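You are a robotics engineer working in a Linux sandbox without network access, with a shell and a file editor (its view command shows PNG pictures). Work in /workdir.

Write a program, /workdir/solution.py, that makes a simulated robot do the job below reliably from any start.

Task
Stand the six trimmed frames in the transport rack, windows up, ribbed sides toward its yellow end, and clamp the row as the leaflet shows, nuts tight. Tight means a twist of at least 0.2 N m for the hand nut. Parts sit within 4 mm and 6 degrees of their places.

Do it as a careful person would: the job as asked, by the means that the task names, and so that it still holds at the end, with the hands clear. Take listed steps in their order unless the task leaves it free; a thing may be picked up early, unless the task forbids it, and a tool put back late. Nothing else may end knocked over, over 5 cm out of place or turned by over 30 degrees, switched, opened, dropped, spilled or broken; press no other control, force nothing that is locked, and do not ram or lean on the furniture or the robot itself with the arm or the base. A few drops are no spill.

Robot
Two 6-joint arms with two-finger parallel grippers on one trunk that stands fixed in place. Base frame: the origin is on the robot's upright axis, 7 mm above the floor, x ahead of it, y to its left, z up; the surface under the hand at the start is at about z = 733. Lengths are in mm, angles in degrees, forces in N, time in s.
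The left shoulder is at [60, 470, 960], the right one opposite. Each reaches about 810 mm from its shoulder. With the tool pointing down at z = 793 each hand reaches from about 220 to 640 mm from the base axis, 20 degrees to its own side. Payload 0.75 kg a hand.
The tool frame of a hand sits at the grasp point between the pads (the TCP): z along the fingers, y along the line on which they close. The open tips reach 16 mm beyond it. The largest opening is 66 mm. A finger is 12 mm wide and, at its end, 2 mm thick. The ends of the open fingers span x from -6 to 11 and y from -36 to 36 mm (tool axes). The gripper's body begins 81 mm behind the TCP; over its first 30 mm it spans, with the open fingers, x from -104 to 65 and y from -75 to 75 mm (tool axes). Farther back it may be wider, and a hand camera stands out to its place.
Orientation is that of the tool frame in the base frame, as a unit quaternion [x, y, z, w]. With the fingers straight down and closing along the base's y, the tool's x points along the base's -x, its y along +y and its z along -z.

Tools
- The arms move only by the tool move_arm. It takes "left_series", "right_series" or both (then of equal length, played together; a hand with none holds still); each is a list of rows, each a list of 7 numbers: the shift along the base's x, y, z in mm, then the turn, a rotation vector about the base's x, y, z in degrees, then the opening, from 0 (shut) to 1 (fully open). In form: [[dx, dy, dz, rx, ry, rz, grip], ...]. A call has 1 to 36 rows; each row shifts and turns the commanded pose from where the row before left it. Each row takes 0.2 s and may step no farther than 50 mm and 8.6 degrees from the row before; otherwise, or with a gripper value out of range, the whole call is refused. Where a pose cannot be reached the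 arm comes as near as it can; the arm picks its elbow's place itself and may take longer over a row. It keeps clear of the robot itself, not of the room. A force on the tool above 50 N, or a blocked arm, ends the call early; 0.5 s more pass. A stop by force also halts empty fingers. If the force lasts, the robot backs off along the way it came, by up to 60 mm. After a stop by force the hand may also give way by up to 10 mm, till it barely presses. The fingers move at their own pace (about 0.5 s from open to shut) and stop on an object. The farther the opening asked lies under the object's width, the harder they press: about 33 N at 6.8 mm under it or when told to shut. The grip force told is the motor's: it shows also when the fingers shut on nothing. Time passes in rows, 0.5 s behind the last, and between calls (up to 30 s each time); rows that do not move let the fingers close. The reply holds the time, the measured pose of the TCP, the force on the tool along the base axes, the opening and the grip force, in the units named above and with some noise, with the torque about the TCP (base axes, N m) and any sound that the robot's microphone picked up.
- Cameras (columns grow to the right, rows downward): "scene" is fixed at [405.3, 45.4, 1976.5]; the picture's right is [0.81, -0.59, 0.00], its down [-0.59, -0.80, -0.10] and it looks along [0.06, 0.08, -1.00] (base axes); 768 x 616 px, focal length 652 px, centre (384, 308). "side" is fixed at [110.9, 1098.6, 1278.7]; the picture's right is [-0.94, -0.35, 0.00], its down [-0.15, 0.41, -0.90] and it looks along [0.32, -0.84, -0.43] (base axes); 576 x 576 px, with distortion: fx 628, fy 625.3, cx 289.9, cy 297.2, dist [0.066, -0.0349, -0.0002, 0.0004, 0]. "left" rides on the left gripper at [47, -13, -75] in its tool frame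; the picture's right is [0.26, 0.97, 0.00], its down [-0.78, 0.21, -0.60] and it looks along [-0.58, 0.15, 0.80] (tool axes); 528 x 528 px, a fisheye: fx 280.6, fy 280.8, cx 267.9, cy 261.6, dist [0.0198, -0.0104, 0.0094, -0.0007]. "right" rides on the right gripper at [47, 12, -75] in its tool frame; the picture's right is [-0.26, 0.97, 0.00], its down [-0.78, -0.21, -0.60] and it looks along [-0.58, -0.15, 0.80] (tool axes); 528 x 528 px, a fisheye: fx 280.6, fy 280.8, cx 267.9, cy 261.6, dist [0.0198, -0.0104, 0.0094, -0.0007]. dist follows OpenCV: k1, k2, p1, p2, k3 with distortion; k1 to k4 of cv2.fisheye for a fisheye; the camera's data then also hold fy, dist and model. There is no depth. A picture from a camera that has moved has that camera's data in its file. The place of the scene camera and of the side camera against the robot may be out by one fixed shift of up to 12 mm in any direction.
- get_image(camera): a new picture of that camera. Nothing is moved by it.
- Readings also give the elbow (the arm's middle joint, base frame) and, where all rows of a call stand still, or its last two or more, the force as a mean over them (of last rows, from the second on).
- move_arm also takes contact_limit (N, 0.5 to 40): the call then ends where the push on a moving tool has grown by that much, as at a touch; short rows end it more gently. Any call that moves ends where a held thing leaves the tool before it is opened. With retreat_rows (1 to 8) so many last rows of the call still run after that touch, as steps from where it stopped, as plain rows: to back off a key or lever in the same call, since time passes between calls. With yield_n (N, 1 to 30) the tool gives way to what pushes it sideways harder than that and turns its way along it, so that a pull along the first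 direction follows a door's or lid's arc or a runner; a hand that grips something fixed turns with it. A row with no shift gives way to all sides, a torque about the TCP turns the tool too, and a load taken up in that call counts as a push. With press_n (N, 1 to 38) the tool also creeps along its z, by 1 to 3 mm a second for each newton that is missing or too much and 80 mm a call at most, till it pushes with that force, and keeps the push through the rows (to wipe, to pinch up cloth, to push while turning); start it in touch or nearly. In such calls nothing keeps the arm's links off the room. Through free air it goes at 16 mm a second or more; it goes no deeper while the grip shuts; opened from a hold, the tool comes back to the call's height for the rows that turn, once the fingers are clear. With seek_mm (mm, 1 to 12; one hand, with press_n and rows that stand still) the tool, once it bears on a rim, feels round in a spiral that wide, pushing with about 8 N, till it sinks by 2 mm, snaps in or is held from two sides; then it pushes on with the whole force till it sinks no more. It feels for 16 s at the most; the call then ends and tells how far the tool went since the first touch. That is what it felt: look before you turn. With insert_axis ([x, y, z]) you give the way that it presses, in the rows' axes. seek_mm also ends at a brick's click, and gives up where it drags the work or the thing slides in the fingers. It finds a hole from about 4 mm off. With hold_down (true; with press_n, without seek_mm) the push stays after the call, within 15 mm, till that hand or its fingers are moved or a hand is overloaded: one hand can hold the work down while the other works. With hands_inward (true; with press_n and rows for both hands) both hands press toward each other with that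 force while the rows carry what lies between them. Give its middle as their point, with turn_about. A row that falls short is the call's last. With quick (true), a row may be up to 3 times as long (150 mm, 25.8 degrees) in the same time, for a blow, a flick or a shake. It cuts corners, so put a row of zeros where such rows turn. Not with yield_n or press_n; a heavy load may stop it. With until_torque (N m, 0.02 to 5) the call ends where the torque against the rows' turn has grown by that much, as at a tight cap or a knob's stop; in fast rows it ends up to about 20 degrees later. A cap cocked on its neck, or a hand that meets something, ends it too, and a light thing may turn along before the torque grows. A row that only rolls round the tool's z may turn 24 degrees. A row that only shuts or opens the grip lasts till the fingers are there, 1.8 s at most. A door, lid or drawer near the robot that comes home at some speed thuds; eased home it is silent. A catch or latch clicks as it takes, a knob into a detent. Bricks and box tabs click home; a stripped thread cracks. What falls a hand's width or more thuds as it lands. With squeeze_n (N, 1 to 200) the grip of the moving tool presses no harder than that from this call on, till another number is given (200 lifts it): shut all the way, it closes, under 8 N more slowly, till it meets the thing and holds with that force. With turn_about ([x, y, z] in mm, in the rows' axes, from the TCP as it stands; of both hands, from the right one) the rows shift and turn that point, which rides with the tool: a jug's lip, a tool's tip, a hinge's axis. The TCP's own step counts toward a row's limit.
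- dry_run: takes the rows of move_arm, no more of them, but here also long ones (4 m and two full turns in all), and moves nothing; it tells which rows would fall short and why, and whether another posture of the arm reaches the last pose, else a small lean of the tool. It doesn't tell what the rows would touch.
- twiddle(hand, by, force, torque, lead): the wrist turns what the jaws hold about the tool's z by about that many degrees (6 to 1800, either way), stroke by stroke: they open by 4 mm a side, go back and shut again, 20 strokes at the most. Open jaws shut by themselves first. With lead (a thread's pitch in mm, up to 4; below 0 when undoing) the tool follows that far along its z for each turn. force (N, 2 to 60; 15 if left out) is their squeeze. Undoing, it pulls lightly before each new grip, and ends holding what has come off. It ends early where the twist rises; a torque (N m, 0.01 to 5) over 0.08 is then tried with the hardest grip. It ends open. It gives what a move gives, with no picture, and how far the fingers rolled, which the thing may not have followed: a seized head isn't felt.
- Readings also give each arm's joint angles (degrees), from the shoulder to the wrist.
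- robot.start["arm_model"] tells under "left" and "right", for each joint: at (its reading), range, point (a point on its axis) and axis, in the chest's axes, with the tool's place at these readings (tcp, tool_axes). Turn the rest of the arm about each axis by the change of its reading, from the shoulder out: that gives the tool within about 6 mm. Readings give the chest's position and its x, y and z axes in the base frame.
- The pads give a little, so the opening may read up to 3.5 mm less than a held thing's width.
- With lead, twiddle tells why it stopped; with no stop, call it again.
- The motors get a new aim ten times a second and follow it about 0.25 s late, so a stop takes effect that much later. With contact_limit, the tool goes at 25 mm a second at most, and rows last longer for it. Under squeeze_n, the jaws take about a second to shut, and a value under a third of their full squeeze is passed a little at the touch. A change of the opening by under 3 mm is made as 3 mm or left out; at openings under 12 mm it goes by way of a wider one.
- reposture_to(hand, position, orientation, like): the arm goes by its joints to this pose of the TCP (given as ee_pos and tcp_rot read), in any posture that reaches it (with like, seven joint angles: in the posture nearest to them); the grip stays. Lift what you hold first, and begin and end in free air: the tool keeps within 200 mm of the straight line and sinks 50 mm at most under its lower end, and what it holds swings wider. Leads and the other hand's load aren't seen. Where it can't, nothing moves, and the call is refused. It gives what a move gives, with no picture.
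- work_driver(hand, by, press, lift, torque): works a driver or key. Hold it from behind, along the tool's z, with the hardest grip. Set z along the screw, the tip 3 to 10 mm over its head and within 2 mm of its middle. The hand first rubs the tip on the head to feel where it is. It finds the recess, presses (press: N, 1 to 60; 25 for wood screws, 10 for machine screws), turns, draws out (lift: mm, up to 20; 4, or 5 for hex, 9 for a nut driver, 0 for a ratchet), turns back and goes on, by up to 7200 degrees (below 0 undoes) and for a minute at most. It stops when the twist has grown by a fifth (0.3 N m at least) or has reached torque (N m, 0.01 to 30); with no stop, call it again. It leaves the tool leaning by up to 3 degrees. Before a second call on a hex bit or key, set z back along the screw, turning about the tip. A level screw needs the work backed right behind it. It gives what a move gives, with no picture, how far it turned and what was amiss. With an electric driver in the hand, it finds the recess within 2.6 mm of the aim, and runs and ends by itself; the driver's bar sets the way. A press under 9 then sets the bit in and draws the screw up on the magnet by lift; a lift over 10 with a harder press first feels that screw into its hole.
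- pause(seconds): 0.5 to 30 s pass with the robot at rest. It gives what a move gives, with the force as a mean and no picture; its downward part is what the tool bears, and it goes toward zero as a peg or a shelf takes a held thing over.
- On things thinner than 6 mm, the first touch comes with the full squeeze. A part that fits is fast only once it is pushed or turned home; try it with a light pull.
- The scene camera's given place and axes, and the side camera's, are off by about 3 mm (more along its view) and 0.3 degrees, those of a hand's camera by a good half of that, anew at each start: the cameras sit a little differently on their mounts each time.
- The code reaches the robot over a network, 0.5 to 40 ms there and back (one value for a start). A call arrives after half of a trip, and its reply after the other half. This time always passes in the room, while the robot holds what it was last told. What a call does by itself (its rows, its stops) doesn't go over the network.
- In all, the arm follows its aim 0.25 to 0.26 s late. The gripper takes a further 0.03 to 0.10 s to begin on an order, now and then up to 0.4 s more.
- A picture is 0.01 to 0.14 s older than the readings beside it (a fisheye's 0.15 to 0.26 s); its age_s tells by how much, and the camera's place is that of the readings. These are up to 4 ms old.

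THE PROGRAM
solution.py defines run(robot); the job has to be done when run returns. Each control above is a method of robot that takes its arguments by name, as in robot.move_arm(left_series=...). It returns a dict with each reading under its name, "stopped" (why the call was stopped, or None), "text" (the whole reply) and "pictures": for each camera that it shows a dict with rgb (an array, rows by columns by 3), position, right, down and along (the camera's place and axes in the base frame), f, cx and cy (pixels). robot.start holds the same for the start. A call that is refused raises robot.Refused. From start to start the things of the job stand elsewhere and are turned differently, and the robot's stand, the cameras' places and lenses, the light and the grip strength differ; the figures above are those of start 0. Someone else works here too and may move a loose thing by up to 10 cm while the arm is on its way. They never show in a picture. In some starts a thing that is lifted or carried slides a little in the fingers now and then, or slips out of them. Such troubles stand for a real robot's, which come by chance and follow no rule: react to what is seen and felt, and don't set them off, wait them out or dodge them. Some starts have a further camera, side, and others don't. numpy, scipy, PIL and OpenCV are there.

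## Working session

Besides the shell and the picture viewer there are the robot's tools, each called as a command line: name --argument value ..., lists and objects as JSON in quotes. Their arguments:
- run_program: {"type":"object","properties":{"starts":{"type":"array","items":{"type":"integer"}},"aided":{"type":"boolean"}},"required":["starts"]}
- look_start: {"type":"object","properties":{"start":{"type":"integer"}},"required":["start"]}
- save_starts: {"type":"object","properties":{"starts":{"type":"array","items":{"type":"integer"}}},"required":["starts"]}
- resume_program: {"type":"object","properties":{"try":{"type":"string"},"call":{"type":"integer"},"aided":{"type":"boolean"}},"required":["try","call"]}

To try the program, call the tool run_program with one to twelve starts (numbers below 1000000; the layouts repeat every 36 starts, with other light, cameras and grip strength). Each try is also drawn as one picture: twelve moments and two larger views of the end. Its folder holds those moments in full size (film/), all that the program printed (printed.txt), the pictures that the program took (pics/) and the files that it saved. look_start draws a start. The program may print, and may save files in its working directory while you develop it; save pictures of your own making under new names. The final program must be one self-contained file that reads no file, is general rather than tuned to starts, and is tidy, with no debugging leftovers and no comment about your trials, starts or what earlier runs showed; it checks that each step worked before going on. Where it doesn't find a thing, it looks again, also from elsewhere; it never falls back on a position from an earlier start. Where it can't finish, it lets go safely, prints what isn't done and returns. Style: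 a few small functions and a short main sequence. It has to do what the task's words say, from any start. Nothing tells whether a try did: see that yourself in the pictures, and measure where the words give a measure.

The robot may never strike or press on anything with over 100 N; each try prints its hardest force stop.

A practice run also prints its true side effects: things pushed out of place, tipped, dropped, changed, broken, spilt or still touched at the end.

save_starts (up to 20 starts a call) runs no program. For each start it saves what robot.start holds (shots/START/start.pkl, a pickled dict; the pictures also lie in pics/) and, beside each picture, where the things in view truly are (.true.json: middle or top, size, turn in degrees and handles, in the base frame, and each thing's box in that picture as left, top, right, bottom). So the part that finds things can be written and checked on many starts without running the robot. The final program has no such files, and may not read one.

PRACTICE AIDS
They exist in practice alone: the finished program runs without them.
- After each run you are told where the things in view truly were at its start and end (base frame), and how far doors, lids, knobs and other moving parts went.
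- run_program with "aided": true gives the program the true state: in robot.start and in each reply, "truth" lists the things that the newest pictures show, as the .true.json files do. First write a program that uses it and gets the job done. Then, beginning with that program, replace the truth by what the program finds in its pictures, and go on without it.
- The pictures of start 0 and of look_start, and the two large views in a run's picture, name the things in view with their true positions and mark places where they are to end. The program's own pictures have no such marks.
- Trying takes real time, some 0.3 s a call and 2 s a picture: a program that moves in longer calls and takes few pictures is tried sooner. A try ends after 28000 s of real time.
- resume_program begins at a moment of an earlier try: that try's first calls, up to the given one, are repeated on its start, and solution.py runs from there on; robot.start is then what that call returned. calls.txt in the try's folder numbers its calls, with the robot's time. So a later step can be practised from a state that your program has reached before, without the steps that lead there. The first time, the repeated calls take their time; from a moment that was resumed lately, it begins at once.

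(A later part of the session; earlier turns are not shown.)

```bash
cd /workdir && cat src/1_geo.py src/2_shapes.py src/3_arm.py
```

```text
"""Stands six frames in the transport rack and clamps the row with pads, tubes, bar and nuts.

One Kalman filter fits edge models of the things to the pictures; it also calibrates the arms.
Grasps, stopovers and paths are searched against the same models. Units: mm and degrees.
"""
import collections
import contextlib
import copy
import itertools
import operator

import cv2
import numpy as np
from numpy.linalg import inv, norm
from scipy.spatial import Delaunay, cKDTree
from scipy.spatial.transform import Rotation

X, Y, Z = np.eye(3)
RNG = np.random.default_rng(0)
first = operator.itemgetter(0)


class Trouble(Exception):
    """A step did not work."""


# ---------------------------------------------------------------- poses (4 x 4, also in stacks)

def pose(place=(0, 0, 0), spin=(0, 0, 0)):
    place, spin = np.broadcast_arrays(place, np.radians(spin))
    M = np.zeros(place.shape[:-1] + (4, 4))
    M[..., :3, :3] = Rotation.from_rotvec(spin.reshape(-1, 3).copy()).as_matrix().reshape(spin.shape + (3,))
    M[..., :3, 3], M[..., 3, 3] = place, 1
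    return M


def turn(axis, angle):
    return pose(spin=np.multiply.outer(angle, axis))


def place_of(M):
    return M[..., :3, 3]


def spin_of(M):
    return Rotation.from_matrix(M[..., :3, :3]).as_rotvec(degrees=True)


def apply(M, points):
    return points @ np.swapaxes(M[..., :3, :3], -1, -2) + M[..., None, :3, 3]


def unit(v):
    return v / (norm(v, axis=-1, keepdims=True) + 1e-12)


def gap(A, B):
    """Distance and angle between two poses."""
    return norm(place_of(A - B), axis=-1), norm(spin_of(inv(A) @ B), axis=-1)


def line(A, B, count):
    """Poses on the straight way from A to B, without A."""
    D, share = inv(A) @ B, np.linspace(0, 1, count + 1)[1:, None]
    return A @ pose(share * place_of(D), share * spin_of(D))


def grid(*axes):
    return np.stack(np.meshgrid(*axes, indexing="ij"), -1).reshape(-1, len(axes))


# ---------------------------------------------------------------- shapes of the things

WALL, TABLE, BLACK, WHITE, GREY, YELLOW, RED, BLUE, WOOD, STEEL = range(10)
COLOURS = np.array([(190, 190, 190), (45, 100, 90), (13, 17, 16), (190, 190, 190), (100, 100, 98),
                    (170, 130, 30), (140, 50, 45), (40, 62, 105), (115, 83, 55), (150, 150, 150)], float)


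def box(paint, x, y, z):
    """A part with these ranges; a single number is a half width."""
    return paint, False, *np.transpose([(-r, r) if np.isscalar(r) else sorted(r) for r in (x, y, z)])


def rod(paint, radius, z, x=0):
    return paint, True, *box(paint, (x - radius, x + radius), radius, z)[2:]


def mirrored(part, axis=X):
    paint, is_rod, low, high = part
    return [part, (paint, is_rod, np.where(axis, -high, low), np.where(axis, -low, high))]


def skin(low, high, step):
    """Points on the faces of the unit cube, about a step apart on a box of this size."""
    cube = grid(*[np.linspace(0, 1, 2 + int(abs(size) / step)) for size in high - low])
    return cube[(abs(cube - .5) > .499).any(1)]


class Shape:
    """Painted boxes and upright cylinders."""

    def __init__(self, *parts):
        self.parts = parts
        self.paint, self.rods, low, high = map(np.array, zip(*parts))
        self.mid, self.half = (low + high) / 2, (high - low) / 2
        self.low, self.high = low.min(0), high.max(0)
        self.corners, self.points = grid(*zip(self.low, self.high)), self.surface(9)

    def surface(self, step):
        points = []
        for mid, half, is_rod in zip(self.mid, self.half, self.rods):
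            cube = 2 * skin(-half, half, step) - 1
            if is_rod:
                cube[:, :2] /= np.maximum(1, norm(cube[:, :2], axis=1))[:, None]
            points.append(mid + half * cube)
        return np.vstack(points)

    def distance(self, points):
        """Signed distance of each point; beyond 45 mm only a lower bound."""
        result = norm(points - np.clip(points, self.low, self.high), axis=1)
        near = result < 45
        offset = abs(points[near, None] - self.mid)
        excess = offset - self.half
        excess[:, self.rods, 0] = norm(offset[:, self.rods, :2], axis=2) - self.half[self.rods, 0]
        excess[:, self.rods, 1] = -99
        result[near] = (norm(np.maximum(excess, 0), axis=2) + np.minimum(excess.max(2), 0)).min(1)
        return result

    def hit(self, eye, rays):
        """Depth and paint where rays from the eye first meet the shape."""
        depth, paint = np.full(len(rays), np.inf), np.zeros(len(rays), int)
        a, b = (self.low - eye) / (rays + 1e-12), (self.high - eye) / (rays + 1e-12)
        some = np.minimum(a, b).max(1) < np.maximum(a, b).min(1)
        rays = rays[some] + 1e-12
        centre, reach = (self.mid - eye) / rays[:, None], self.half / abs(rays[:, None])
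        to_axis, flat = (self.mid - eye)[self.rods, :2], (rays[:, :2] ** 2).sum(1, keepdims=True)
        nearest = rays[:, :2] @ to_axis.T / flat
        chord = nearest ** 2 - ((to_axis ** 2).sum(1) - self.half[self.rods, 0] ** 2) / flat
        centre[:, self.rods, :2], reach[:, self.rods, :2] = nearest[..., None], np.sqrt(chord.clip(0))[..., None]
        enter, leave = (centre - reach).max(2), (centre + reach).min(2)
        enter[(enter >= leave) | (enter < 0)] = np.inf
        depth[some], paint[some] = enter.min(1), self.paint[enter.argmin(1)]
        return depth, paint

    def edges(self, eye, step):
        """Points and directions along the edges and outlines."""
        ends = []
        for mid, half, is_rod in zip(self.mid, self.half, self.rods):
            if is_rod:
                x, y = (eye - mid)[:2]
                graze = np.arctan2(y, x) + np.array([-1, 1]) * np.arccos(min(1, half[0] / np.hypot(x, y)))
                pairs = [[(np.cos(a), np.sin(a), z) for z in (-1, 1)] for a in graze]
                pairs += [[(np.cos(a + d), np.sin(a + d), z) for d in (0, .01)]
                          for a in np.arange(0, 6.28, min(.5, step / half[0])) for z in (-1, 1)]
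            else:
                pairs = [[np.roll((t, u, v), k) for t in (-1, 1)]
                         for k in range(3) if half[k] > step / 2 for u in (-1, 1) for v in (-1, 1)]
            ends += list(mid + half * np.reshape(pairs, (-1, 2, 3)))
        start, end = np.swapaxes(ends, 0, 1)
        count = np.maximum(1, norm(end - start, axis=1) // step).astype(int)
        share = np.concatenate([(np.arange(n) + .5) / n for n in count])
        start, way = np.repeat(start, count, 0), np.repeat(end - start, count, 0)
        return start + way * share[:, None], unit(way)


FLOOR, WALLS, STUD_X, STUD_TOP = 12.5, 24, 168, 190
SHAPES = {
    "rack": Shape(box(GREY, (-185, 154), 98, (0, FLOOR)), box(YELLOW, (154, 185), 98, (0, FLOOR)),
                  box(YELLOW, (149.5, 153), 91, (FLOOR, WALLS)), box(GREY, (-153, -149.5), 91, (FLOOR, WALLS)),
                  *mirrored(box(GREY, 153, (91, 94.5), (FLOOR, WALLS)), Y),
                  *[box(GREY, (x - 1.5, x + 1.5), 91, (FLOOR, WALLS)) for x in range(-126, 127, 42)],
                  *mirrored(rod(STEEL, 4, (FLOOR, STUD_TOP), STUD_X))),
    "frame": Shape(box(BLACK, 88, (-75, -73.2), 18), box(BLACK, 88, (-73.2, 11.8), (-18, 5.6)),
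                   box(BLACK, 75, (11.8, 13.2), (-18, -10)), box(BLACK, 77, (60.2, 74.5), (-17.6, -1.8)),
                   box(BLACK, (-102, -88), (53, 65.5), (-13, 7)), box(BLACK, (-102, -88), (53, 59), (7, 13)),
                   box(BLACK, (-95, -88), (-60, -45), (-13, 1)),
                   *[box(BLACK, (x - 2.5, x + 2.5), (65, 70), (-1.8, 5.5)) for x in (-60, 50)],
                   *mirrored(box(BLACK, (75, 88), (11.8, 61), (-18, 5.8))),
                   *mirrored(box(BLACK, (77, 88), (61, 74.8), (-18, 5.8))),
                   *mirrored(box(BLACK, (77.5, 88), (73, 74.8), (5.8, 14.8))),
                   *mirrored(box(BLACK, (86, 88), (40, 73), (5.8, 14.8))),
                   *mirrored(box(BLACK, (86, 88), (25, 40), (5.8, 17.7))),
                   *mirrored(box(BLACK, (86, 88), (-73.2, -57), (5.6, 17.7)))),
    "pad": Shape(box(WHITE, 10, 88, 45)),
    "squashed pad": Shape(box(WHITE, 5.5, 88, 45)),
    "tube": Shape(rod(BLUE, 9.8, 78)),
    "bar": Shape(box(WHITE, 185, 15, (7.6, 8)), box(TABLE, 185, 15, (-2, 7.5)), box(WHITE, 126, 12, (-8, -2)),
                 *mirrored(rod(BLACK, 4.7, (7.9, 8.02), STUD_X))),
    "nut": Shape(rod(RED, 14.7, (-3, 8)), rod(RED, 8.4, (-8, -3)), rod(BLACK, 4.2, 8.02)),
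    "board": Shape(box(WOOD, 55, 35, (0, 10)), *mirrored(rod(STEEL, 4, (10, 40), 30))),
    "leaflet": Shape(box(WHITE, 210, 148, (-10, 0))),
    "table": Shape(box(TABLE, (120, 950), 800, (-40, 0))),
    "platform": Shape(box(BLACK, (-300, 182), 615, (700, 845)),
                      *mirrored(box(BLACK, (-10, 130), (400, 540), (845, 930)), Y)),
}


# ---------------------------------------------------------------- arms

ELBOW, FOREARM, HAND = np.array([59.55, 0, 300]), 300, 199.7
JOINT_LOW, JOINT_HIGH = np.array([-100, -70, 29, -162, 16, -163]), np.array([110, 68.5, 160, 162, 118, 163])
LEVERS = np.array([10, 10, 7, 5, 5, 3])
MOUNTS = {"left": pose((46.18, -13.83, -74.85), (-31.16, -23.94, 72.45)),
          "right": pose((46.74, 12.96, -75.0), (-25.66, -33.36, 100.8))}


def wedge(front, back, step):
    """Points on a block that tapers between two rectangles (x0, x1, y0, y1, z)."""
    u, v, w = skin(np.array([*back[0:3:2], back[4]]), np.array([*back[1:4:2], front[4]]), step).T
    x0, x1, y0, y1, z = np.outer(front, 1 - w) + np.outer(back, w)
    return np.c_[x0 + u * (x1 - x0), y0 + v * (y1 - y0), z]


FINGER = [wedge((-6, 6, 0, 2, 16), (-13, 13, 1, 11, -8), 5),
          wedge((-13, 13, 1, 11, -8), (-28, 28, 5, 28, -46), 10),
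          wedge((-29, 29, 5, 29, -48), (-26, 26, 6, 27, -72), 14)]
PALM = [wedge((-21, 21, -75, 75, -73), (-21, 21, -75, 75, -102), 15),
        wedge((-30, 30, -26, 26, -102), (-25, 25, -30, 30, -220), 20),
        wedge((-104, -30, -23, 23, -99), (-114, -30, -23, 23, -150), 16)]
CAMERA = wedge((-13, 13, -13, 13, -1), (-13, 13, -13, 13, -26), 14)
LIMBS = [wedge((-25, 25, -30, 30, 60), (-25, 90, -35, 35, 325), 40),
         wedge((-22, 22, -30, 30, 0), (-22, 22, -30, 30, 300), 24)]


def fingers(opening):
    return [(part + Y * opening / 2) * (1, side, 1) for part in FINGER for side in (-1, 1)]


class Arm:
    """Kinematics and motion. Joint angles are true ones unless they are called read."""

    def __init__(self, world, name):
        self.world, self.name, self.side = world, name, -1 if name == "left" else 1
        self.shoulder, self.mount = np.array([60, -470 * self.side, 960]), MOUNTS[name]
        self.joint_error = self.depends_on = world.unknowns([.7, .7, .7, 2.5, 2.5, 2.5])
        self.mount_error = world.unknowns([2, 2, 2.5, .2, .2, .2])
        self.lag, self.heading, self.jaws, self.held, self.width = np.zeros(6), np.zeros(6), 66, None, 0
        self.note(world.robot.start)
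        self.command, self.wanted = self.fk(self.read), self.read

    def links(self, q):
        q1, q2, q3, q4, q5, q6 = np.moveaxis(q, -1, 0)
        upper = pose(self.shoulder) @ turn(Z, self.side * q1) @ turn(Y, q2)
        fore = upper @ pose(ELBOW) @ turn(Y, q3) @ turn(Z, self.side * q4)
        return upper, fore, fore @ pose(FOREARM * Z) @ turn(Y, q5) @ turn(Z, self.side * q6) @ pose(HAND * Z)

    def fk(self, q):
        return self.links(q)[2]

    def ik(self, M):
        x, y, z = np.moveaxis(place_of(M) - HAND * M[..., :3, 2] - self.shoulder, -1, 0)
        upper, crank = norm(ELBOW), np.arctan2(ELBOW[0], ELBOW[2])
        bend = np.arccos(np.clip((x * x + y * y + z * z - upper ** 2 - FOREARM ** 2) / (2 * upper * FOREARM), -1, .992))
        lean = np.arctan2(np.hypot(x, y), z) - np.arctan2(FOREARM * np.sin(bend), upper + FOREARM * np.cos(bend))
        W = turn(Y, -np.degrees(lean + bend)) @ turn(Z, -np.degrees(np.arctan2(y, x))) @ M
        angles = (np.arctan2(y, x), lean - crank, bend + crank, np.arctan2(W[..., 1, 2], W[..., 0, 2]),
                  np.arccos(W[..., 2, 2].clip(-1, 1)), np.arctan2(W[..., 2, 1], -W[..., 2, 0]))
        return np.degrees(np.stack(angles, -1)) * [self.side, 1, 1, self.side, 1, self.side]

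    @property
    def offsets(self):
        return self.world.state[self.joint_error]

    @property
    def q(self):
        return self.read + self.offsets

    @property
    def tool(self):
        return self.fk(self.q)

    @property
    def grasp(self):
        return inv(self.held.pose) @ self.tool

    @property
    def gripping(self):
        return not self.jaws and self.width / 4 < self.opening < self.width + 5

    @property
    def other(self):
        return next(arm for arm in self.world.arms if arm is not self)

    def frame(self, state):
        return self.fk(self.read + state[..., self.joint_error])

    def blocks(self, q, opening):
        """The arm as convex clouds of points: fingers first, the upper arm last."""
        upper, fore, tool = self.links(q)
        hand = fingers(opening) + PALM + [apply(self.mount, CAMERA)]
        return [apply(tool, part) for part in hand] + [apply(fore, LIMBS[1]), apply(upper, LIMBS[0])]

    def note(self, reply):
        spin = Rotation.from_quat(reply[self.name + "_tcp_rot"]).as_rotvec(degrees=True)
        self.read = self.ik(pose(reply[self.name + "_ee_pos"], spin))
        self.opening, self.torque = reply[self.name + "_opening"], np.array(reply[self.name + "_ft_torque"])

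    def softness(self, read):
        """How far each joint sags under the arm's weight, and how far it trails by friction."""
        upper, fore, tool = self.links(read + np.vstack([np.zeros(6), np.eye(6)]) * .01)
        height = place_of(fore)[:, 2] / 300 + .65 * fore[:, 2, 2] + .167 * tool[:, 2, 2]
        load = (height[0] - height[1:]) / np.radians(.01)
        band = np.array([.16, .55 + .44 * abs(load[1]), .36, .14, .2, .15])
        return load * [0, 1.05, .6, 2.7, 1.2, 0] + self.lag, band

    def rows_to(self, read, heading, quick=False):
        """Rows that bring the joints to these angles when they come from this side."""
        sag, band = self.softness(read)
        aim = self.fk(read - sag + band * heading)
        step = np.r_[place_of(aim - self.command), spin_of(aim @ inv(self.command))]
        count = 1 + int(max(norm(step[:3]) / 48, norm(step[3:]) / 8.4) / (3 if quick else 1))
        step = np.r_[(step[:3] / count).round(1), (step[3:] / count).round(2)]
        origin = place_of(self.command)
        self.command = pose(origin + count * step[:3], count * step[3:]) @ pose(-origin) @ self.command
        self.wanted, self.heading = read, heading
        return [[*step.tolist(), self.jaws / 66]] * count

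    def still(self, count):
        return [[0, 0, 0, 0, 0, 0, self.jaws / 66]] * count

    def resync(self):
        """Make the commanded pose known, with the arm resting where it is."""
        read = self.read - self.softness(self.read)[0]
        self.command = self.fk(read)
        self.note(self.world.robot.reposture_to(
            hand=self.name, position=place_of(self.command).tolist(), like=np.insert(read, 2, 0).tolist(),
            orientation=Rotation.from_matrix(self.command[:3, :3]).as_quat().tolist()))
        self.wanted, self.heading = self.read, np.zeros(6)

    def learn(self):
        """In free air: take what the last move fell short by into account."""
        self.lag = np.clip(self.lag + .7 * (self.read - self.wanted) * abs(self.heading), -1.5, 1.5)
        self.wanted = self.read

    def grip(self, opening):
        """Relax the joints, then move the fingers."""
        if opening != self.jaws:
            rows = self.rows_to(self.read, np.zeros(6))
            self.jaws = float(opening)
            play({self: rows + self.still(3)})
            self.wanted = self.read


def in_reach(q, slack=0):
    """Whether the joints are within their ranges, with the wrist well out from the shoulder's upright axis."""
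    lean, bend = np.radians(q[..., 1]), np.radians(q[..., 2])
    out = ELBOW[0] * np.cos(lean) + ELBOW[2] * np.sin(lean) + FOREARM * np.sin(lean + bend)
    return ((q > JOINT_LOW - slack) & (q < JOINT_HIGH + slack)).all(-1) & (out > 120 - 5 * slack)


def play(series, **options):
    """Play the rows of one arm, or of both together."""
    world = next(iter(series)).world
    for start in range(0, max(map(len, series.values())), 36):
        batch = {arm.name + "_series": rows[start:start + 36] for arm, rows in series.items()}
        reply = world.robot.move_arm(**batch, **options)
        for arm in world.arms:
            arm.note(reply)
            if reply["stopped"]:
                arm.resync()
        if reply["stopped"]:
            raise Trouble(reply["stopped"])


def follow(paths, pace, **options):
    """Take each arm through its joint angles at so many mm a row; slow moves take up the slack first."""
    series, quick = {arm: [] for arm in paths}, pace > 40
    for goals in zip(*paths.values()):
        starts = np.array([arm.wanted for arm in paths])
        ways = np.subtract(goals, [arm.offsets for arm in paths]) - starts
        headings, count = np.sign(ways) * (abs(ways) > .02), 1 + int(norm(ways * LEVERS, axis=1).max() / pace)
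        slack = pace < 20 and (headings != [arm.heading for arm in paths]).any()
        for share in np.arange(0 if slack else 1, count + 1) / count:
            steps = [arm.rows_to(*aim, quick) for arm, *aim in zip(paths, starts + share * ways, headings)]
            for arm, rows in zip(paths, steps):
                series[arm] += rows + arm.still(max(map(len, steps)) - len(rows))
    play({arm: rows + arm.still(1) for arm, rows in series.items()}, quick=quick, **options)


def glide(arm, tool, pace=12):
    """Move the tool straight to a pose."""
    start = arm.fk(arm.wanted + arm.offsets)
    path = arm.ik(line(start, tool, 1 + int(np.dot(gap(start, tool), (1, 2)) / max(10, pace / 2))))
    if not in_reach(path, slack=6).all():
        raise Trouble(f"the {arm.name} arm does not reach that far")
    follow({arm: path}, pace)


def settle(arm, tool, within, points=np.zeros((1, 3))):
    """Creep up to a pose until these points of the tool's frame are so near to it; returns whether the way was free."""
    lag = arm.lag
    for attempt in range(8):
        glide(arm, tool)
        arm.learn()
        miss = norm(apply(arm.tool - tool, points) * (1, 1, .5), axis=1).max()
        if miss < within + .1 * attempt:
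            return True
    if miss > 2.5:
        arm.lag = lag
    return miss < 2.5
```

```bash
cd /workdir && cat src/6_paths.py src/7_grasps.py
```

```text
# ---------------------------------------------------------------- free space, paths and views

SPARE, BACK_OFF, DOUBTS = 6, pose(-45 * Z), [(1, 1), (4, 4), (10, 10)]


class Space:
    """The room that an arm has, as it is believed now; the other arm may be thought of in another posture."""

    def __init__(self, arm, without=None, other=None):
        self.arm, self.solids = arm, arm.world.solids(without or arm.held)
        corners = np.array([apply(M, shape.corners) for shape, M in self.solids])
        self.low, self.high = corners.min(1) - 45, corners.max(1) + 45
        self.other = cKDTree(np.vstack(arm.other.blocks(arm.other.q if other is None else other, 40)))
        carrying = arm.held and not without
        self.load = apply(inv(arm.tool) @ arm.held.pose, arm.held.shape.points) if carrying else np.zeros((0, 3))

    def distances(self, points, table=True):
        """How far each point is from all things, 45 mm at most."""
        least = np.full(len(points), 45.)
        about = ((points.max(0, initial=-1e9) > self.low) & (points.min(0, initial=1e9) < self.high)).all(1)
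        about[0] &= table
        for (shape, M), low, high in itertools.compress(zip(self.solids, self.low, self.high), about):
            near = ((points > low) & (points < high)).all(1)
            if near.any():
                least[near] = np.minimum(least[near], shape.distance((points[near] - place_of(M)) @ M[:3, :3]))
        return least

    def clearance(self, q, opening=None):
        """The least distance of the arm and its load from anything; all but the fingertips get a margin."""
        blocks = self.arm.blocks(q, opening or self.arm.opening)
        tips = np.vstack(blocks[:4] + [apply(self.arm.fk(q), self.load)])
        points = np.vstack([tips] + blocks[4:])
        to_things = self.distances(points) - 4.5 * (np.arange(len(points)) >= len(tips))
        return min(to_things.min(), self.other.query(points[::3], distance_upper_bound=60)[0].min() - 20)

    def admits(self, q):
        return in_reach(q, slack=4) and self.clearance(q) > -5

    def room(self, tool, width, slack=0):
        """The clearance of the open hand as it goes to a grasp and back."""
        least = np.inf
        for q in self.arm.ik(line(tool @ BACK_OFF @ pose(-22 * Z), tool, 3))[::-1]:
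            if least > 0:
                least = min(least, self.clearance(q, width + SPARE) - .5 + slack)
        return least


def route(arm, goal):
    """Joint angles to pass through on a free way to the goal, found by growing a tree from each end."""
    space, ends = Space(arm), np.array([arm.q, goal])
    tight, places = np.array([space.clearance(q) - 1 for q in ends]), place_of(arm.fk(ends))

    def free(a, b, need=0):
        """Whether a leg gives things a wide berth; near the ends it may be narrower, the more so in need."""
        share, length = 0, abs(b - a) @ [11, 11, 8, 5, 6, 3] + 1e-6
        while share < 1:
            q = a + share * (b - a)
            away, clearance = (norm(places - place_of(arm.fk(q)), axis=1) - need / 4).clip(0), space.clearance(q)
            if clearance < min(30, *(np.minimum(tight, 3000 / (100 + need)) + .15 * away)):
                return False
            share += max(8, clearance) / length
        return True

    def shortened(path):
        last = next(k for k in range(len(path) - 1, 0, -1) if k == 1 or free(path[0], path[k]))
        return [path[last]] + (shortened(path[last:]) if last < len(path) - 1 else [])

    if not space.admits(goal):
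        raise Trouble(f"the {arm.name} arm has no room at its goal")
    if free(*ends):
        return [goal]
    trees = [[ends[0]]], [[goal]]
    for attempt in range(1500):
        mine, theirs = trees[attempt % 2], trees[1 - attempt % 2]
        branch = mine[int(len(mine) * RNG.random() ** .6)]
        M, size = arm.fk(branch[-1]), RNG.uniform(15, 130)
        way = Z * RNG.uniform(0, 2) + (unit(arm.shoulder - place_of(M)) + RNG.normal(size=3)) * RNG.random() ** 2
        q = arm.ik(pose(size * unit(way)) @ M) + RNG.normal(size=6) * size / 8 * (RNG.random() < attempt / 600)
        if in_reach(q, slack=2) and free(q, branch[-1], attempt):
            mine.append(branch + [q])
            partner = min(theirs, key=lambda path: norm(path[-1] - q) * RNG.random() / len(path))
            if free(partner[-1], q, attempt):
                path = mine[-1] + partner[::-1]
                return shortened(path[::-1] if attempt % 2 else path)
    raise Trouble(f"the {arm.name} arm finds no free way")


def travel(arm, goal):
    """Go to a posture on a free way, easing in and out of each leg."""
    if abs(goal - arm.q).max() > 1:
        for q in route(arm, goal):
            pace = 40 if arm.held else 90
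            phase = np.linspace(0, np.pi, 3 + int(1.6 * norm((q - arm.q) * LEVERS) / pace))[1:, None]
            follow({arm: arm.q + (q - arm.q) * (1 - np.cos(phase)) / 2}, pace)
        arm.learn()


def aimed(arm, eyes, point):
    """Postures, rolled at random, in which the camera sees the point past the fingers from these places."""
    x, y, z = unit(point - eyes).T
    sight = pose(eyes) @ turn(Z, np.degrees(np.arctan2(y, x))) @ turn(Y, np.degrees(np.arccos(z)))
    return arm.ik(sight @ turn(Z, RNG.uniform(0, 360, len(eyes))) @ turn(X, -22) @ inv(arm.mount))


def knowledge(view, thing):
    """The information that a view gives about the thing's pose."""
    outline = Outline(view, thing, thing.world.solids())
    slopes = outline.slopes(thing.world.state)[:, thing.error] * thing.freedom
    return slopes.T @ slopes * outline.trust


def viewpoints(arm, point, eyes):
    """Some free postures that look at the point, near ones first, and not from the side of these eyes."""
    sights = unit(RNG.normal(size=(3000, 3)) + .4 * Z)
    distance = RNG.uniform(150, 480, len(sights))
    postures, space = aimed(arm, point + sights * distance[:, None], point), Space(arm)
    effort = distance + norm(postures - arm.q, axis=1) / 3 - 70 * RNG.gumbel(size=len(sights))
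    effort += sum(4000 * (sights @ unit(eye - point) - .7).clip(0) for eye in eyes)
    usable = in_reach(postures) & (sights[:, 2] > .1)
    free = (q for q in postures[usable][np.argsort(effort[usable])] if space.clearance(q, 66) > 32)
    return list(itertools.islice(free, 16)) or [arm.q]


def best_view(thing, point, taken):
    """The free arm and the posture whose picture, with those taken, would leave least doubt about the thing."""
    world, known = thing.world, sum((knowledge(shot, thing) for shot in taken), np.eye(6))
    slopes = apply(thing.frame(world.state + np.eye(len(world.state))[thing.error]) - thing.pose, thing.shape.corners)
    slopes = slopes.reshape(6, -1) * thing.freedom[:, None]

    def cost(arm, q):
        doubt = np.trace(slopes.T @ inv(known + knowledge(world.last_shot[arm].imagined(q), thing)) @ slopes)
        return np.log(doubt) + norm(q - arm.q) / 800

    views = [(cost(arm, q), arm, q) for arm in world.arms if not arm.held
             for q in viewpoints(arm, point, [place_of(shot.pose) for shot in taken])]
    return min(views, key=first)[1:]


def pictures_of(thing, point=None):
    """Two pictures of a thing by free hands, and one by the hand that holds it."""
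    world, shots = thing.world, []
    for _ in range(2):
        arm, q = best_view(thing, apply(thing.pose, thing.shape.corners).mean(0) if point is None else point, shots)
        travel(arm, q)
        arm.grip(66)
        shots.append(Shot(world, arm))
    return shots + [Shot(world, arm) for arm in world.arms if arm.held]


def confirm(*things, point=None):
    """Find the things in close pictures of the last one, from new places if need be."""
    for _ in range(3):
        shots = pictures_of(things[-1], point)
        if all(spot(shots, thing, DOUBTS) > .5 for thing in things):
            return
    raise Trouble(f"a {things[-1].kind} is not where it should be")


def glance(arm, thing):
    """Whether the thing is where it should be, as seen by this hand from where it is."""
    return spot([Shot(arm.world, arm)], thing, [(.3, .3)], GOOD_FIT) > GOOD_FIT


def check_load(arm):
    if not glance(arm, arm.held):
        confirm(arm.held)


# ---------------------------------------------------------------- grasps and stopovers

def grasps(point, closing, approach, width, tilts, cost=0, leans=(0,)):
    """Tool poses in a thing's frame, tilted about the closing line, with their widths and costs."""
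    base = pose(point, spin_of(np.transpose([np.cross(closing, approach), closing, approach])))
    return [(base @ turn(X, lean) @ turn(Y, tilt) @ pose(-9 * Z, roll * Z), width,
             cost + (tilt / 70) ** 2 + abs(lean) / 12)
            for tilt, lean, roll in itertools.product(tilts, leans, (0, 180))]


def fitting(kind, *families):
    """Those grasps in which the open hand is clear of the thing itself."""
    body, distance = np.vstack(PALM + [apply(mount, CAMERA) for mount in MOUNTS.values()]), SHAPES[kind].distance
    good = [(M, width, cost) for M, width, cost in itertools.chain(*families) if distance(apply(M, body)).min() > 6
            and distance(apply(M, np.vstack(fingers(width + SPARE) + fingers(width + 2 * SPARE)))).min() > 1.5]
    return [np.array(column) for column in zip(*good)]


SWEEP = range(-60, 61, 10)
GRASPS = {
    "frame": fitting("frame", *[grasps((x, y, -10), Z, -Y, 16, SWEEP, abs(x) / 40 + (y - 62) / 10)
                                for x in (-35, 0, 25) for y in (57, 67)],
                     *[grasps((x, 68, -s * 3 - 10), Y, s * Z, 14.5, SWEEP, 1 + abs(x) / 60)
                       for x in (-35, 0, 25) for s in (-1, 1)],
                     *[grasps((x, 30, s * -6 - 6), X, s * Z, 13, SWEEP, 3) for x in (-81.5, 81.5) for s in (-1, 1)],
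                     grasps((0, 68, -5), Y, -Z, 19, range(-40, 41, 20), 3, (-20, -12, 12, 20)),
                     grasps((0, -74, 16), Y, -Z, 4, range(-30, 31, 15), 4, (-12, -6, 0, 6, 12))),
    "pad": fitting("pad", grasps((0, 0, 33), X, -Z, 18, SWEEP),
                   grasps((0, 80, 37), X, -unit(Y + Z), 18, range(-30, 31, 5)),
                   *[grasps((0, y, 37), X, -Z, 18, range(-12, 13, 4)) for y in (34, 40, 46, 52)]),
    "tube": fitting("tube", *[grasps(z * Z, Y, -Z, 20, range(0, 91, 10), (68 - z) / 100) for z in (68, 40, 0)]),
    "bar": fitting("bar", *[grasps((x, 0, 3), Y, -Z, 30, range(-45, 46, 5), x / 12) for x in (0, 9, 18)],
                   *[grasps((x, 0, 3 + lean / 3.5), Y, -Z, 30 + lean / 6, range(-20, 21, 10), 2, (-lean, lean))
                     for x in (0, 12) for lean in (7, 14, 20)]),
    "nut": fitting("nut", grasps(2.5 * Z, Y, -Z, 30, range(0, 71, 5))),
}
ROUND = turn(Z, np.arange(0, 360, 15))
SYMMETRIES = {"frame": pose()[None], "pad": pose(spin=180 * np.array([0 * X, X, Y, Z])), "bar": turn(Z, [0, 180]),
              "tube": np.vstack([ROUND, ROUND @ turn(X, 180)]), "nut": ROUND}


def strain(q, slack=0):
    """The cost of a set of postures that the arm has to glide between: a stretched arm is less exact."""
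    cost = 15 / (q[..., 2] - 18).clip(1) + (q[..., 1] / 66) ** 16 + (q[..., 3] / 200) ** 2 + (q[..., 5] / 190) ** 6
    return np.where(in_reach(q, slack) & (abs(q - q[0]).max(-1) < 100), cost, np.inf).max(0)


Hold = collections.namedtuple("Hold", "cost arm grasp width slack slant", defaults=[0, None])


def holds_at(thing, M, *also, only=None, crowding=0):
    """For each arm and kind of grasp, or only for a hold that it has, the best hold on the thing at M that also
    reaches the further poses. Its fingers may push the thing's neighbours aside by the crowding."""
    tools, widths, costs = (only.grasp[None], [only.width], [0]) if only else GRASPS[thing.kind]
    ways, holds, slack = SYMMETRIES[thing.kind] @ tools[:, None], {}, only.slack if only else 0
    needed = np.array([M @ ways @ BACK_OFF] + [place @ ways for place in (M, *also)])
    for arm in [only.arm] if only else thing.world.arms:
        space, whims = Space(arm, thing, AWAY), RNG.random(len(tools)) * thing.world.setbacks / 3
        for k, strains in enumerate(strain(arm.ik(needed), slack)):
            for way in np.argsort(strains)[:np.isfinite(strains).sum()]:
                room = space.room(M @ ways[k, way], widths[k], slack + crowding)
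                if room > 0:
                    hold = Hold(strains[way] + costs[k] / 2 + 4 / (room + 1) + whims[k], arm, ways[k, way], widths[k])
                    holds[arm, k] = min(holds.get((arm, k), hold), hold, key=first)
                if room > 3:
                    break
    return holds


def raised(M, height):
    return pose(height * Z) @ M


def in_shadow(world, M, start):
    """Whether a place is abreast of the rack, and so far beyond its middle or farther."""
    x, y, _ = np.moveaxis(place_of(inv(world.rack.pose) @ M), -1, 0)
    return (abs(x) < 240) & (y * np.sign(world.rack.pose[0, 1]) > start)


def over_table(thing, poses, margin):
    """Those poses that keep the thing so far inside the table's edges."""
    corners = thing.shape.corners + margin * np.sign(thing.shape.corners)
    return poses[(thing.world.area.find_simplex(apply(poses, corners)[..., :2]) >= 0).all(1)]


def stopovers(thing, count):
    """Poses in which the thing rests on free table."""
    poses = pose(RNG.uniform((200, -600, 0), (720, 650, 0), (count, 3)), np.outer(RNG.uniform(0, 360, count), Z))
    ways = RNG.choice([resting(thing.kind, tip * (thing.kind == "frame")) for tip in (0, 90)], count)
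    poses, space = over_table(thing, thing.world.table @ poses @ ways, 8), Space(thing.world.arms[0], thing)
    for point in thing.shape.surface(45):
        poses = poses[space.distances(apply(poses, point[None])[:, 0], table=False) > 22]
    return poses


def meeting_places(thing, count):
    """Poses in the air between the arms, well over the table."""
    poses = pose(RNG.uniform((300, -150, 200), (580, 150, 380), (count, 3)), RNG.normal(size=(count, 3)) * 10)
    ways = turn(Z, RNG.uniform(0, 360, count)) @ turn(X, RNG.uniform(0, 180 if thing.kind == "frame" else 360, count))
    return over_table(thing, thing.world.table @ poses @ ways, 30)


def draw_holds(thing, holds, poses):
    """Draw holds for these poses, cheap ones more often; of those that may work: which pose, cost, hold, tool pose."""
    arm, costs = holds[0].arm, np.array([hold.cost for hold in holds])
    which = np.repeat(np.arange(len(poses)), 1 + 6000 // (len(poses) + 10))
    drawn = RNG.choice(len(holds), len(which), p=np.exp(-costs) / np.exp(-costs).sum())
    ways_round = RNG.choice(SYMMETRIES[thing.kind], len(which))
    tools = poses[which] @ ways_round @ np.array([hold.grasp for hold in holds])[drawn]
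    cost = costs[drawn] + strain(arm.ik(np.array([tools, tools @ BACK_OFF, raised(tools, 45)])))
    some, space, room = np.flatnonzero(np.isfinite(cost)), Space(arm, thing), np.full(len(cost), 45.)
    for point in RNG.choice(np.vstack(PALM + fingers(40)[4:]), 60):
        room[some] = np.minimum(room[some], space.distances(apply(tools[some], point[None])[:, 0]))
        some = some[room[some] > 6]
    return which[some], cost[some] + 10 / room[some], [holds[k] for k in drawn[some]], tools[some]


Exchange = collections.namedtuple("Exchange", "cost old new pose in_air")


def exchanges_by(thing, takes, leaves, in_air):
    """Changes from one of these holds to one of those, in the air or by way of the table, the cheapest first."""
    poses = meeting_places(thing, 15000) if in_air else stopovers(thing, 15000)
    which, cost, olds, old_tools = draw_holds(thing, takes, poses)
    cost += 0 if in_air else 1.5 + in_shadow(thing.world, poses[which], -160)
    pairs, more, news, new_tools = draw_holds(thing, leaves, poses[which])
    apart = norm(place_of((old_tools[pairs] - new_tools) @ pose(-40 * Z)), axis=1)
    cost = cost[pairs] + more + in_air * (110 / (apart + 1)) ** 3
    for k in np.argsort(cost)[np.unique(np.int32(np.geomspace(1, len(cost) + 1.5, 300)))[:-1] - 1]:
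        (old, old_tool), (new, new_tool) = ends = (olds[pairs[k]], old_tools[pairs[k]]), (news[k], new_tools[k])
        rooms = (Space(hold.arm, thing, other.arm.ik(its_tool) if in_air else AWAY).room(tool, hold.width, hold.slack)
                 for (hold, tool), (other, its_tool) in (ends, ends[::-1]))
        if all(room > 10 * in_air for room in rooms):
            M = old_tool @ inv(old.grasp)
            if not in_air or Space(old.arm, thing).distances(apply(M, thing.shape.points)).min() > 25:
                yield Exchange(cost[k], old, new._replace(grasp=inv(M) @ new_tool), M, in_air)


def exchanges(thing, takes, leaves, count=1, ways=(False, True)):
    """So many exchanges of each sort, the cheapest first."""
    found = []
    for giver, taker, in_air in itertools.product(thing.world.arms, thing.world.arms, ways):
        old, new = [hold for hold in takes if hold.arm is giver], [hold for hold in leaves if hold.arm is taker]
        if old and new and not (in_air and (giver is taker or thing.kind in ("bar", "nut"))):
            found += itertools.islice(exchanges_by(thing, old, new, in_air), count)
    return sorted(found, key=first)


def any_holds(thing):
    return [Hold(cost / 4, arm, grasp, width)
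            for arm in thing.world.arms for grasp, width, cost in zip(*GRASPS[thing.kind])]


def next_exchanges(thing, hold, leaves):
    """The beginnings of the shortest chains of up to three exchanges that lead from a hold to one of those."""
    for _ in range(3):
        swaps = exchanges(thing, [hold], leaves) or exchanges(thing, [hold], leaves)
        if swaps:
            return swaps
        leaves = [swap.old._replace(cost=swap.cost) for swap in exchanges(thing, any_holds(thing), leaves, 30)]
    return []
```

```bash
cd /workdir && cat src/5_find.py; ls runs | tail -30; cat dev/ov.sh dev/lg.sh
```

```text
# ---------------------------------------------------------------- finding the things

AWAY = np.array([-45., -20, 100, 0, 90, 0])
LOOKOUTS = [((330, 560), (330, 480), -60), ((470, 620), (470, 560), 0), ((490, 540), (490, 500), 40),
            ((470, 460), (470, 440), 80), ((490, 380), (490, 380), 120), ((470, 300), (470, 320), 60),
            ((320, 380), (330, 340), -40), ((330, 200), (460, 0), -100), ((400, 130), (460, 20), 0),
            ((520, 210), (540, 60), 120)]


def lookout(arm, eye, target, roll):
    """A posture in which the camera looks down on the table from above all things."""
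    table, side = place_of(arm.world.table), np.array([1, -arm.side, 1])
    postures = aimed(arm, table + side * (*eye, 400) + RNG.normal(size=(400, 3)) * 8, table + side * (*target, 0))
    postures = sorted(postures[in_reach(postures)], key=lambda q: abs(q[5] - roll))
    high = (q for q in postures if all(np.vstack(arm.blocks(on_way, 66)[:-1])[:, 2].min() > table[2] + 290
                                       for on_way in np.linspace(arm.q, q, 10)[1:]))
    return next(high, arm.q)


def survey(world):
    """Pictures of the whole table: by the scene camera, then by both hands as they sweep over it."""
    follow({arm: [np.r_[arm.q[0], AWAY[1:]], AWAY] for arm in world.arms}, 50)
    shots = [Shot(world)]
    for views in zip(LOOKOUTS, LOOKOUTS[::-1]):
        follow({arm: [lookout(arm, *view)] for arm, view in zip(world.arms, views)}, 60)
        for arm in world.arms:
            arm.learn()
            shots.append(Shot(world, arm))
    return shots


def paints_in(shot):
    """The paint of each pixel; WALL where the view is not clear."""
    def looks(rgb):
        return np.concatenate([6 * unit(rgb + 8), np.log(norm(rgb, axis=-1, keepdims=True) + 20)], -1)

    table = table_colour(shot)
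    samples = np.vstack([table / 2, table, COLOURS[BLACK:STEEL]])
    return cKDTree(looks(samples)).query(looks(shot.rgb))[1].clip(TABLE) * shot.clear


def table_colour(shot):
    rgb = np.vstack([shot.rgb[::4, ::4].reshape(-1, 3), shot.world.colours[TABLE]])
    return np.median(rgb[(rgb[:, 0] < .7 * rgb[:, 1]) & (rgb[:, 1] > 45)], axis=0)


class Evidence:
    """For each cell of the space over the table, how well the pictures agree on each paint."""
    LOW, CELL, COUNT = np.array([130, -720, 7]), np.array([5, 5, 14]), np.array([175, 295, 13])

    def __init__(self, shots):
        self.shots, self.world, self.table = shots, shots[0].world, shots[0].world.table
        self.cells = self.LOW + self.CELL * grid(*map(np.arange, self.COUNT))
        votes = np.zeros((len(self.cells), len(COLOURS)), np.float32)
        for shot in shots:
            paints = paints_in(shot)
            column, row = np.int32(shot.pixels(apply(self.table, self.cells)) + .5).clip(0, np.flip(paints.shape) - 1).T
            votes[np.arange(len(votes)), paints[row, column]] += 1
        share = votes / (votes[:, TABLE:].sum(1, keepdims=True) + .05 * len(shots))
        share[:, [BLACK, WHITE, GREY]] += share[:, [GREY, GREY, WHITE]] * [.3, .7, .7]
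        self.value = share - np.minimum(4 * share[:, [TABLE]], 1) * (share + .3)
        bare = cv2.erode(np.uint8(share[:, TABLE].reshape(self.COUNT)[..., 0] > .5), None)
        patches = cv2.findContours(bare, cv2.RETR_EXTERNAL, cv2.CHAIN_APPROX_SIMPLE)[0]
        rims = [patch[:, 0, ::-1] for patch in patches if cv2.contourArea(patch) > 1000]
        if not rims:
            raise Trouble("the table is not to be seen")
        self.rim = self.LOW[:2] + self.CELL[:2] * np.vstack(rims)

    def vacant(self, ruled_out, overhang):
        """For each cell: is it over the work top, and neither over a known thing nor over a place that is ruled out?"""
        plan, top = np.zeros(self.COUNT[:2], np.uint8), np.vstack([self.rim, self.rim + (overhang, 0)])
        known = [apply(thing.pose, thing.shape.corners) for thing in self.world.things if thing.kind != "board"]
        for area in [top] + known + ruled_out:
            corners = np.int32((area[:, :2] - self.LOW[:2]) / self.CELL[:2] + .5)
            cv2.fillConvexPoly(plan, cv2.convexHull(corners[:, ::-1].copy()), int(area is top))
        return np.repeat(plan.ravel(), self.COUNT[2])[:, None]

    def index(self, points):
        steps = np.int32((points - self.LOW) / self.CELL + .5)
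        return np.ravel_multi_index(np.moveaxis(steps, -1, 0), self.COUNT, mode="clip")

    def search(self, shape, rest, ruled_out):
        """Score and pose of the best place for a shape that rests this way: its paint inside it, not around it."""
        value = np.where(self.vacant(ruled_out, 150 if shape is SHAPES["leaflet"] else 15), self.value, -.3)
        pairs, paints = self.probes(shape, rest)
        likely = (self.cells[:, 2] <= pairs[0, :, 2].max() + 1) * value[:, paints[0]].clip(0) ** 3 + 1e-9
        poses = pose(RNG.choice(self.cells, 15000, p=likely / likely.sum()) * (1, 1, 0))
        anchors = RNG.choice(pairs[0, paints == paints[0]], len(poses))
        poses = (poses @ turn(Z, RNG.uniform(0, 360, len(poses))) @ pose(anchors * (-1, -1, 0)))[:, None]
        for used, kept in zip((18, 36, 60, 90, 120, 240, 360, 360, 360), (200, 80, 40, 20, 8, 4, 2, 1, 1)):
            inside, outside = (value[self.index(apply(poses, side[:used])), paints[:used]] for side in pairs)
            scores = (inside - outside / 2).mean(2)
            best = poses[np.arange(len(poses)), scores.argmax(1)][np.argsort(-scores.max(1))[:kept]]
            spread = (np.arange(30) > 0) * 120 / used ** .5
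            x, y, angle = RNG.normal(size=(3, kept, 30)) * RNG.random((3, kept, 30)) * spread
            angle = angle * 80 / np.ptp(shape.corners) + 180 * (np.arange(30) > 26)
            poses = best[:, None] @ pose(np.stack([x, y, 0 * x], -1), angle[..., None] * Z)
        return scores.max(), self.table @ best[0] @ rest

    def probes(self, shape, rest):
        """Pairs of points just inside and just outside the shape, as many across each of its axes, and their paints."""
        corners = apply(rest, shape.corners)
        points = RNG.uniform(corners.min(0), corners.max(0), (20000, 3))
        points[:, 2] = self.cells[self.index(points), 2]
        inside, axes = apply(inv(rest), points), RNG.integers(3, size=len(points))
        outside = inside + np.eye(3)[axes] * RNG.choice([-12, 12], (len(points), 1))
        across = (shape.distance(inside) < 0) & (shape.distance(outside) > 1) & (apply(rest, outside)[:, 2] > 0)
        paints = shape.paint[(abs(inside[:, None] - shape.mid) - shape.half).max(2).argmin(1)]
        paints = np.where(paints == YELLOW, YELLOW, shape.paint[0])
        groups = [np.flatnonzero(across & (paints == paint) & (axes == axis))
                  for paint in np.unique(paints)[::-1] for axis in range(3)]
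        some = np.transpose([np.resize(group, 360) for group in groups if len(group)]).ravel()
        return apply(rest, np.array([inside[some], outside[some]])), paints[some]


def resting(kind, tip=0, height=0):
    """The pose of a thing that is tipped about its x and rests over the table's origin."""
    return pose((height - apply(turn(X, tip), SHAPES[kind].corners)[:, 2].min()) * Z) @ turn(X, tip)


STOCK = {"rack": (1, [(0,)]), "leaflet": (1, [(60,)]), "pad": (2, [(0,)]), "bar": (1, [(0,)]),
         "frame": (6, [(90,), (0,)]), "board": (1, [(0,)]), "tube": (2, [(0, 10), (90,)]), "nut": (2, [(0,)])}
ON_TABLE, TURNED_ROUND = np.array([2, 2, 0, 0, 0, 1]), pose(-14 * Z, 180 * Y)


def nearest(shots, M):
    return sorted(shots, key=lambda shot: shot.distance(M))


def leeway(M):
    """How a loose thing may differ from a pose: in all ways unless it lies level."""
    return ON_TABLE + (abs(M[2, :3]).max() < 1 - 1e-9)


def lookalikes(thing):
    """A frame that stands on the table has much the same outline when it faces the other way."""
    stands = thing.kind == "frame" and thing.pose[2, 1] > .9 and (thing.pose - thing.world.table)[2, 3] < 81
    return [thing.pose] + [thing.pose @ TURNED_ROUND] * int(stands)


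def try_out(shots, kind, M):
    """Fit a thing to the edges near a pose; returns a score, the share of edges that fit, and the pose."""
    world = shots[0].world
    before, world.cov = (world.state.copy(), world.cov), world.cov / 1000
    thing = Thing(world, kind, M, 4 * leeway(M))
    near = nearest(shots, M)[:10]
    hunt(near, [thing])
    fitting = fitting_edges(near, [thing])
    M = world.things.pop().pose
    world.state, world.cov = before
    return (fitting - .4).sum(), fitting.sum() / (len(fitting) + 30), M


def pick_out(evidence, kind, guesses=()):
    """Add the most convincing thing of this kind to the world, if there is one."""
    shape, tried = SHAPES[kind], [try_out(evidence.shots, kind, M) for M in guesses]
    while len(tried) < 5 and max(tried, key=first, default=(0, 0))[1] < .6 - .05 * len(tried):
        ruled_out = [apply(M, shape.corners) for _, share, M in tried[len(guesses):] if share < .2 or len(tried) == 3]
        score, M = max((evidence.search(shape, resting(kind, *way), ruled_out) for way in STOCK[kind][1]), key=first)
        tried.append(try_out(evidence.shots, kind, M) if score > .16 else (-np.inf, 0, M))
    _, share, M = max(tried, key=first)
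    if share > .35:
        Thing(evidence.world, kind, M, 4 * leeway(M))


def refit(world, shots):
    for thing in world.things:
        if not thing.seat:
            thing.doubt(6, 2)
    for shot in nearest(shots, world.rack.pose):
        absorb([shot])


def complete(evidence, kinds, seats=()):
    for kind in kinds:
        for _ in range(STOCK[kind][0] - len(evidence.world.all(kind))):
            pick_out(evidence, kind, [evidence.world.rack.pose @ seat.local for seat in seats if seat.kind == kind])


def find_things(world, shots, kinds, seats=()):
    """Confirm each loose thing where it was or find it anew, and add missing ones, which may be in these seats."""
    evidence = Evidence(shots)
    world.area = Delaunay(evidence.rim)
    for _ in range(2):
        for thing in [thing for thing in world.things[1:] if not thing.seat]:
            world.things.remove(thing)
            pick_out(evidence, thing.kind, lookalikes(thing))
        complete(evidence, kinds, seats)


def get_bearings(world, shots):
    """Calibrate the arms from scratch, first by what the scene camera shows, then by the brighter things."""
    world.things, world.state, world.cov = [], 0 * world.state, world.first_cov.copy()
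    world.colours[TABLE] = table_colour(shots[0])
    complete(Evidence(shots[:1]), ["rack", "leaflet", "bar", "pad", "board", "nut"])
    if not world.all("rack"):
        raise Trouble("the rack is not to be seen")
    spot(shots[:1], world.rack, [(10, 3)] * 3)
    for arm in world.arms:
        own = [shot for shot in nearest(shots, world.rack.pose) if shot.arm is arm]
        hunt(own, world.things)
        for shot in own:
            absorb([shot])
    find_things(world, shots, [kind for kind in STOCK if kind != "frame"])
    world.cov, world.rack_home = world.first_cov.copy(), place_of(world.rack.pose)


032_start419
032_start421
032_start423
032_start424
032_start426
033_start419
036_start413
037_start413
038_start413
039_start413
040_start413
041_start413
042_start414
043_start426
044_start426
045_start426
046_start414
047_start414
048_start432
048_start433
048_start449
048_start450
048_start451
048_start454
048_start455
048_start462
048_start463
048_start465
048_start466
048_start467
#!/bin/bash
# one line per seat
for r in "$@"; do echo "== $r"; python3 - $r <<'P'
import sys,re
o=''
for l in open('/workdir/runs/%s/log.txt'%sys.argv[1]):
    m=re.match(r'\[(\d+) (\d+)s \S+\] +(\S+) ?(.*)',l)
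    if not m: continue
    n,t,k,r=m.groups(); w=r.split()
    if k=='CHECKPOINT' and r!='survey': o+='|%s@%s '%(re.sub(r'\W','',w[0])[:2],n)
    elif k=='TAKE': o+=re.search('left|right',r)[0][0].upper()+' '
    elif k=='poke': o+='%.0f '%float(w[0])
    elif k in('SLIDE','RAKE'): o+='<%s %s> '%(k,r[:5])
    elif k=='rub': o+='~'
    elif k=='thread': o+='r%.0f '%float(w[2])
    elif k=='stroke': o+='!' if w[1]=='True' else '.'
    elif k=='sits' and w[0]=='False': o+='NOSIT '
    elif k=='TROUBLE': o+='\n  %s TROUBLE %s\n'%(n,r.replace('; the commanded pose is now the measured one','').replace('assemble ',''))
    elif k=='END': o+='END %ss %s'%(t,r)
print(o)
P
done
#!/bin/bash
awk -v a=${2:-0} -v b=${3:-999999} '{n=substr($1,2)+0} n>=a&&n<=b' /workdir/runs/$1/log.txt | sed -E 's/^\[([0-9]+) [^]]*\]/\1/; s/ +/ /g; s/\[ /[/g; s/\. /'" "'/g; s/\.\]/]/g; s/-0( |\])/0\1/g; s/^[0-9]+ v/v/' | cut -c1-${W:-190}
```

```bash
cd /workdir && W=200 dev/lg.sh 048_start465 150 260; sed -n 190,206p runs/048_start465/calls.txt | cut -c1-260; cat runs/048_start465/printed.txt | head; ls runs/048_start465 | head -30
```

```text
v0155_4 take l frame 0.94 moved 1.0 0.8 err [-0.1 -4.7 -1.3 -0.7 -0.2 0.4]
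155 taken open 16.2 off [0.3 -0.1 0.4] [0.8 -0.2 0.2]
155 INSERT left [40 47 55 -25 60 -125]
v0169_5 insert rrl rack 0.80 moved 0.6 0.2 err [-4.9 7.5 1 0 0 0.4]
v0169_6 insert rrl frame 0.76 moved 0.6 0.3 err [-1.1 -1.1 0.1 -0.9 0.3 -0.1]
177 poke 16.0 [0.9 -2.1]
v0187_7 insert rrl rack 0.89 moved 0.5 0.1 err [-4.6 7.6 1.1 0 0 0.4]
v0187_8 insert rrl frame 0.84 moved 0.5 0.2 err [-1.1 -1.3 0.5 -0.2 0 -0.2]
197 poke 0.9 [0.5 1.9]
v0209_9 sits lr rack 0.55++ moved 0.9 0.0 err [-5.3 7.3 1.2 0 0 0.5]
v0209_0 sits lr frame 0.95++ moved 41.7 0.3 err [0.5 -1.8 -0.3 0.3 -0.2 0 ]
209 sits False [-104.6 0.1 87.8] true [-105.1 2 88 ] 90 90.0
v0217_1 sits ll rack 0.71 moved 0.3 0.0 err [-5.2 7.2 1.2 0 0 0.4]
v0217_2 sits ll frame 0.76 moved 0.4 0.2 err [0.3 -1.7 -0.8 0.1 0 0.3]
217 sits False [-104.9 0.3 87.2] true [-105.1 2 88 ] 90 90.0
v0224_3 sits lr rack 0.80 moved 0.7 0.0 err [-5.6 7.7 1.2 0 0 0.4]
v0224_4 sits lr frame 0.92 moved 0.2 0.3 err [-0.1 -1.8 -0.3 0 0.4 0.2]
224 sits False [-105.2 0.2 87.7] true [-105.1 2 88 ] 90 90.0
224 TROUBLE a frame does not sit in its place @ assemble fill
224 WITHDRAW left None
226 WITHDRAW right None
227 CHECKPOINT survey
190 337.4 s move_arm
191 338.6 s move_arm
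192 339.7 s move_arm
193 340.8 s move_arm
194 341.9 s move_arm
195 343.1 s move_arm
196 344.8 s move_arm
197 346.4 s move_arm
198 347.7 s move_arm
199 348.8 s move_arm
200 350.0 s move_arm
201 351.5 s move_arm
202 354.4 s move_arm
203 357.2 s move_arm
204 358.7 s move_arm
205 359.7 s pause
206 359.8 s get_image
Trouble: a frame does not sit in its place
Trouble: a frame is not where it should be
Trouble: a frame is not to be seen
Trouble: a frame is not where it should be
calls.txt
ck113.pkl
ck2.pkl
ck227.pkl
ck280.pkl
ck372.pkl
ck427.pkl
ck480.pkl
ck55.pkl
film
film.png
im0110f584.png
im016fa7a4.png
im03027727.png
im03e69f3e.png
im058180e0.png
im05e46f51.png
im06d7a041.png
im07564fb8.png
im07ef5df0.png
im08d56b97.png
im0a151851.png
im0b0546c7.png
im0cc0ce83.png
im100d6c85.png
im129e749e.png
im14629da2.png
im149be62b.png
im158eed59.png
im178f4154.png
```

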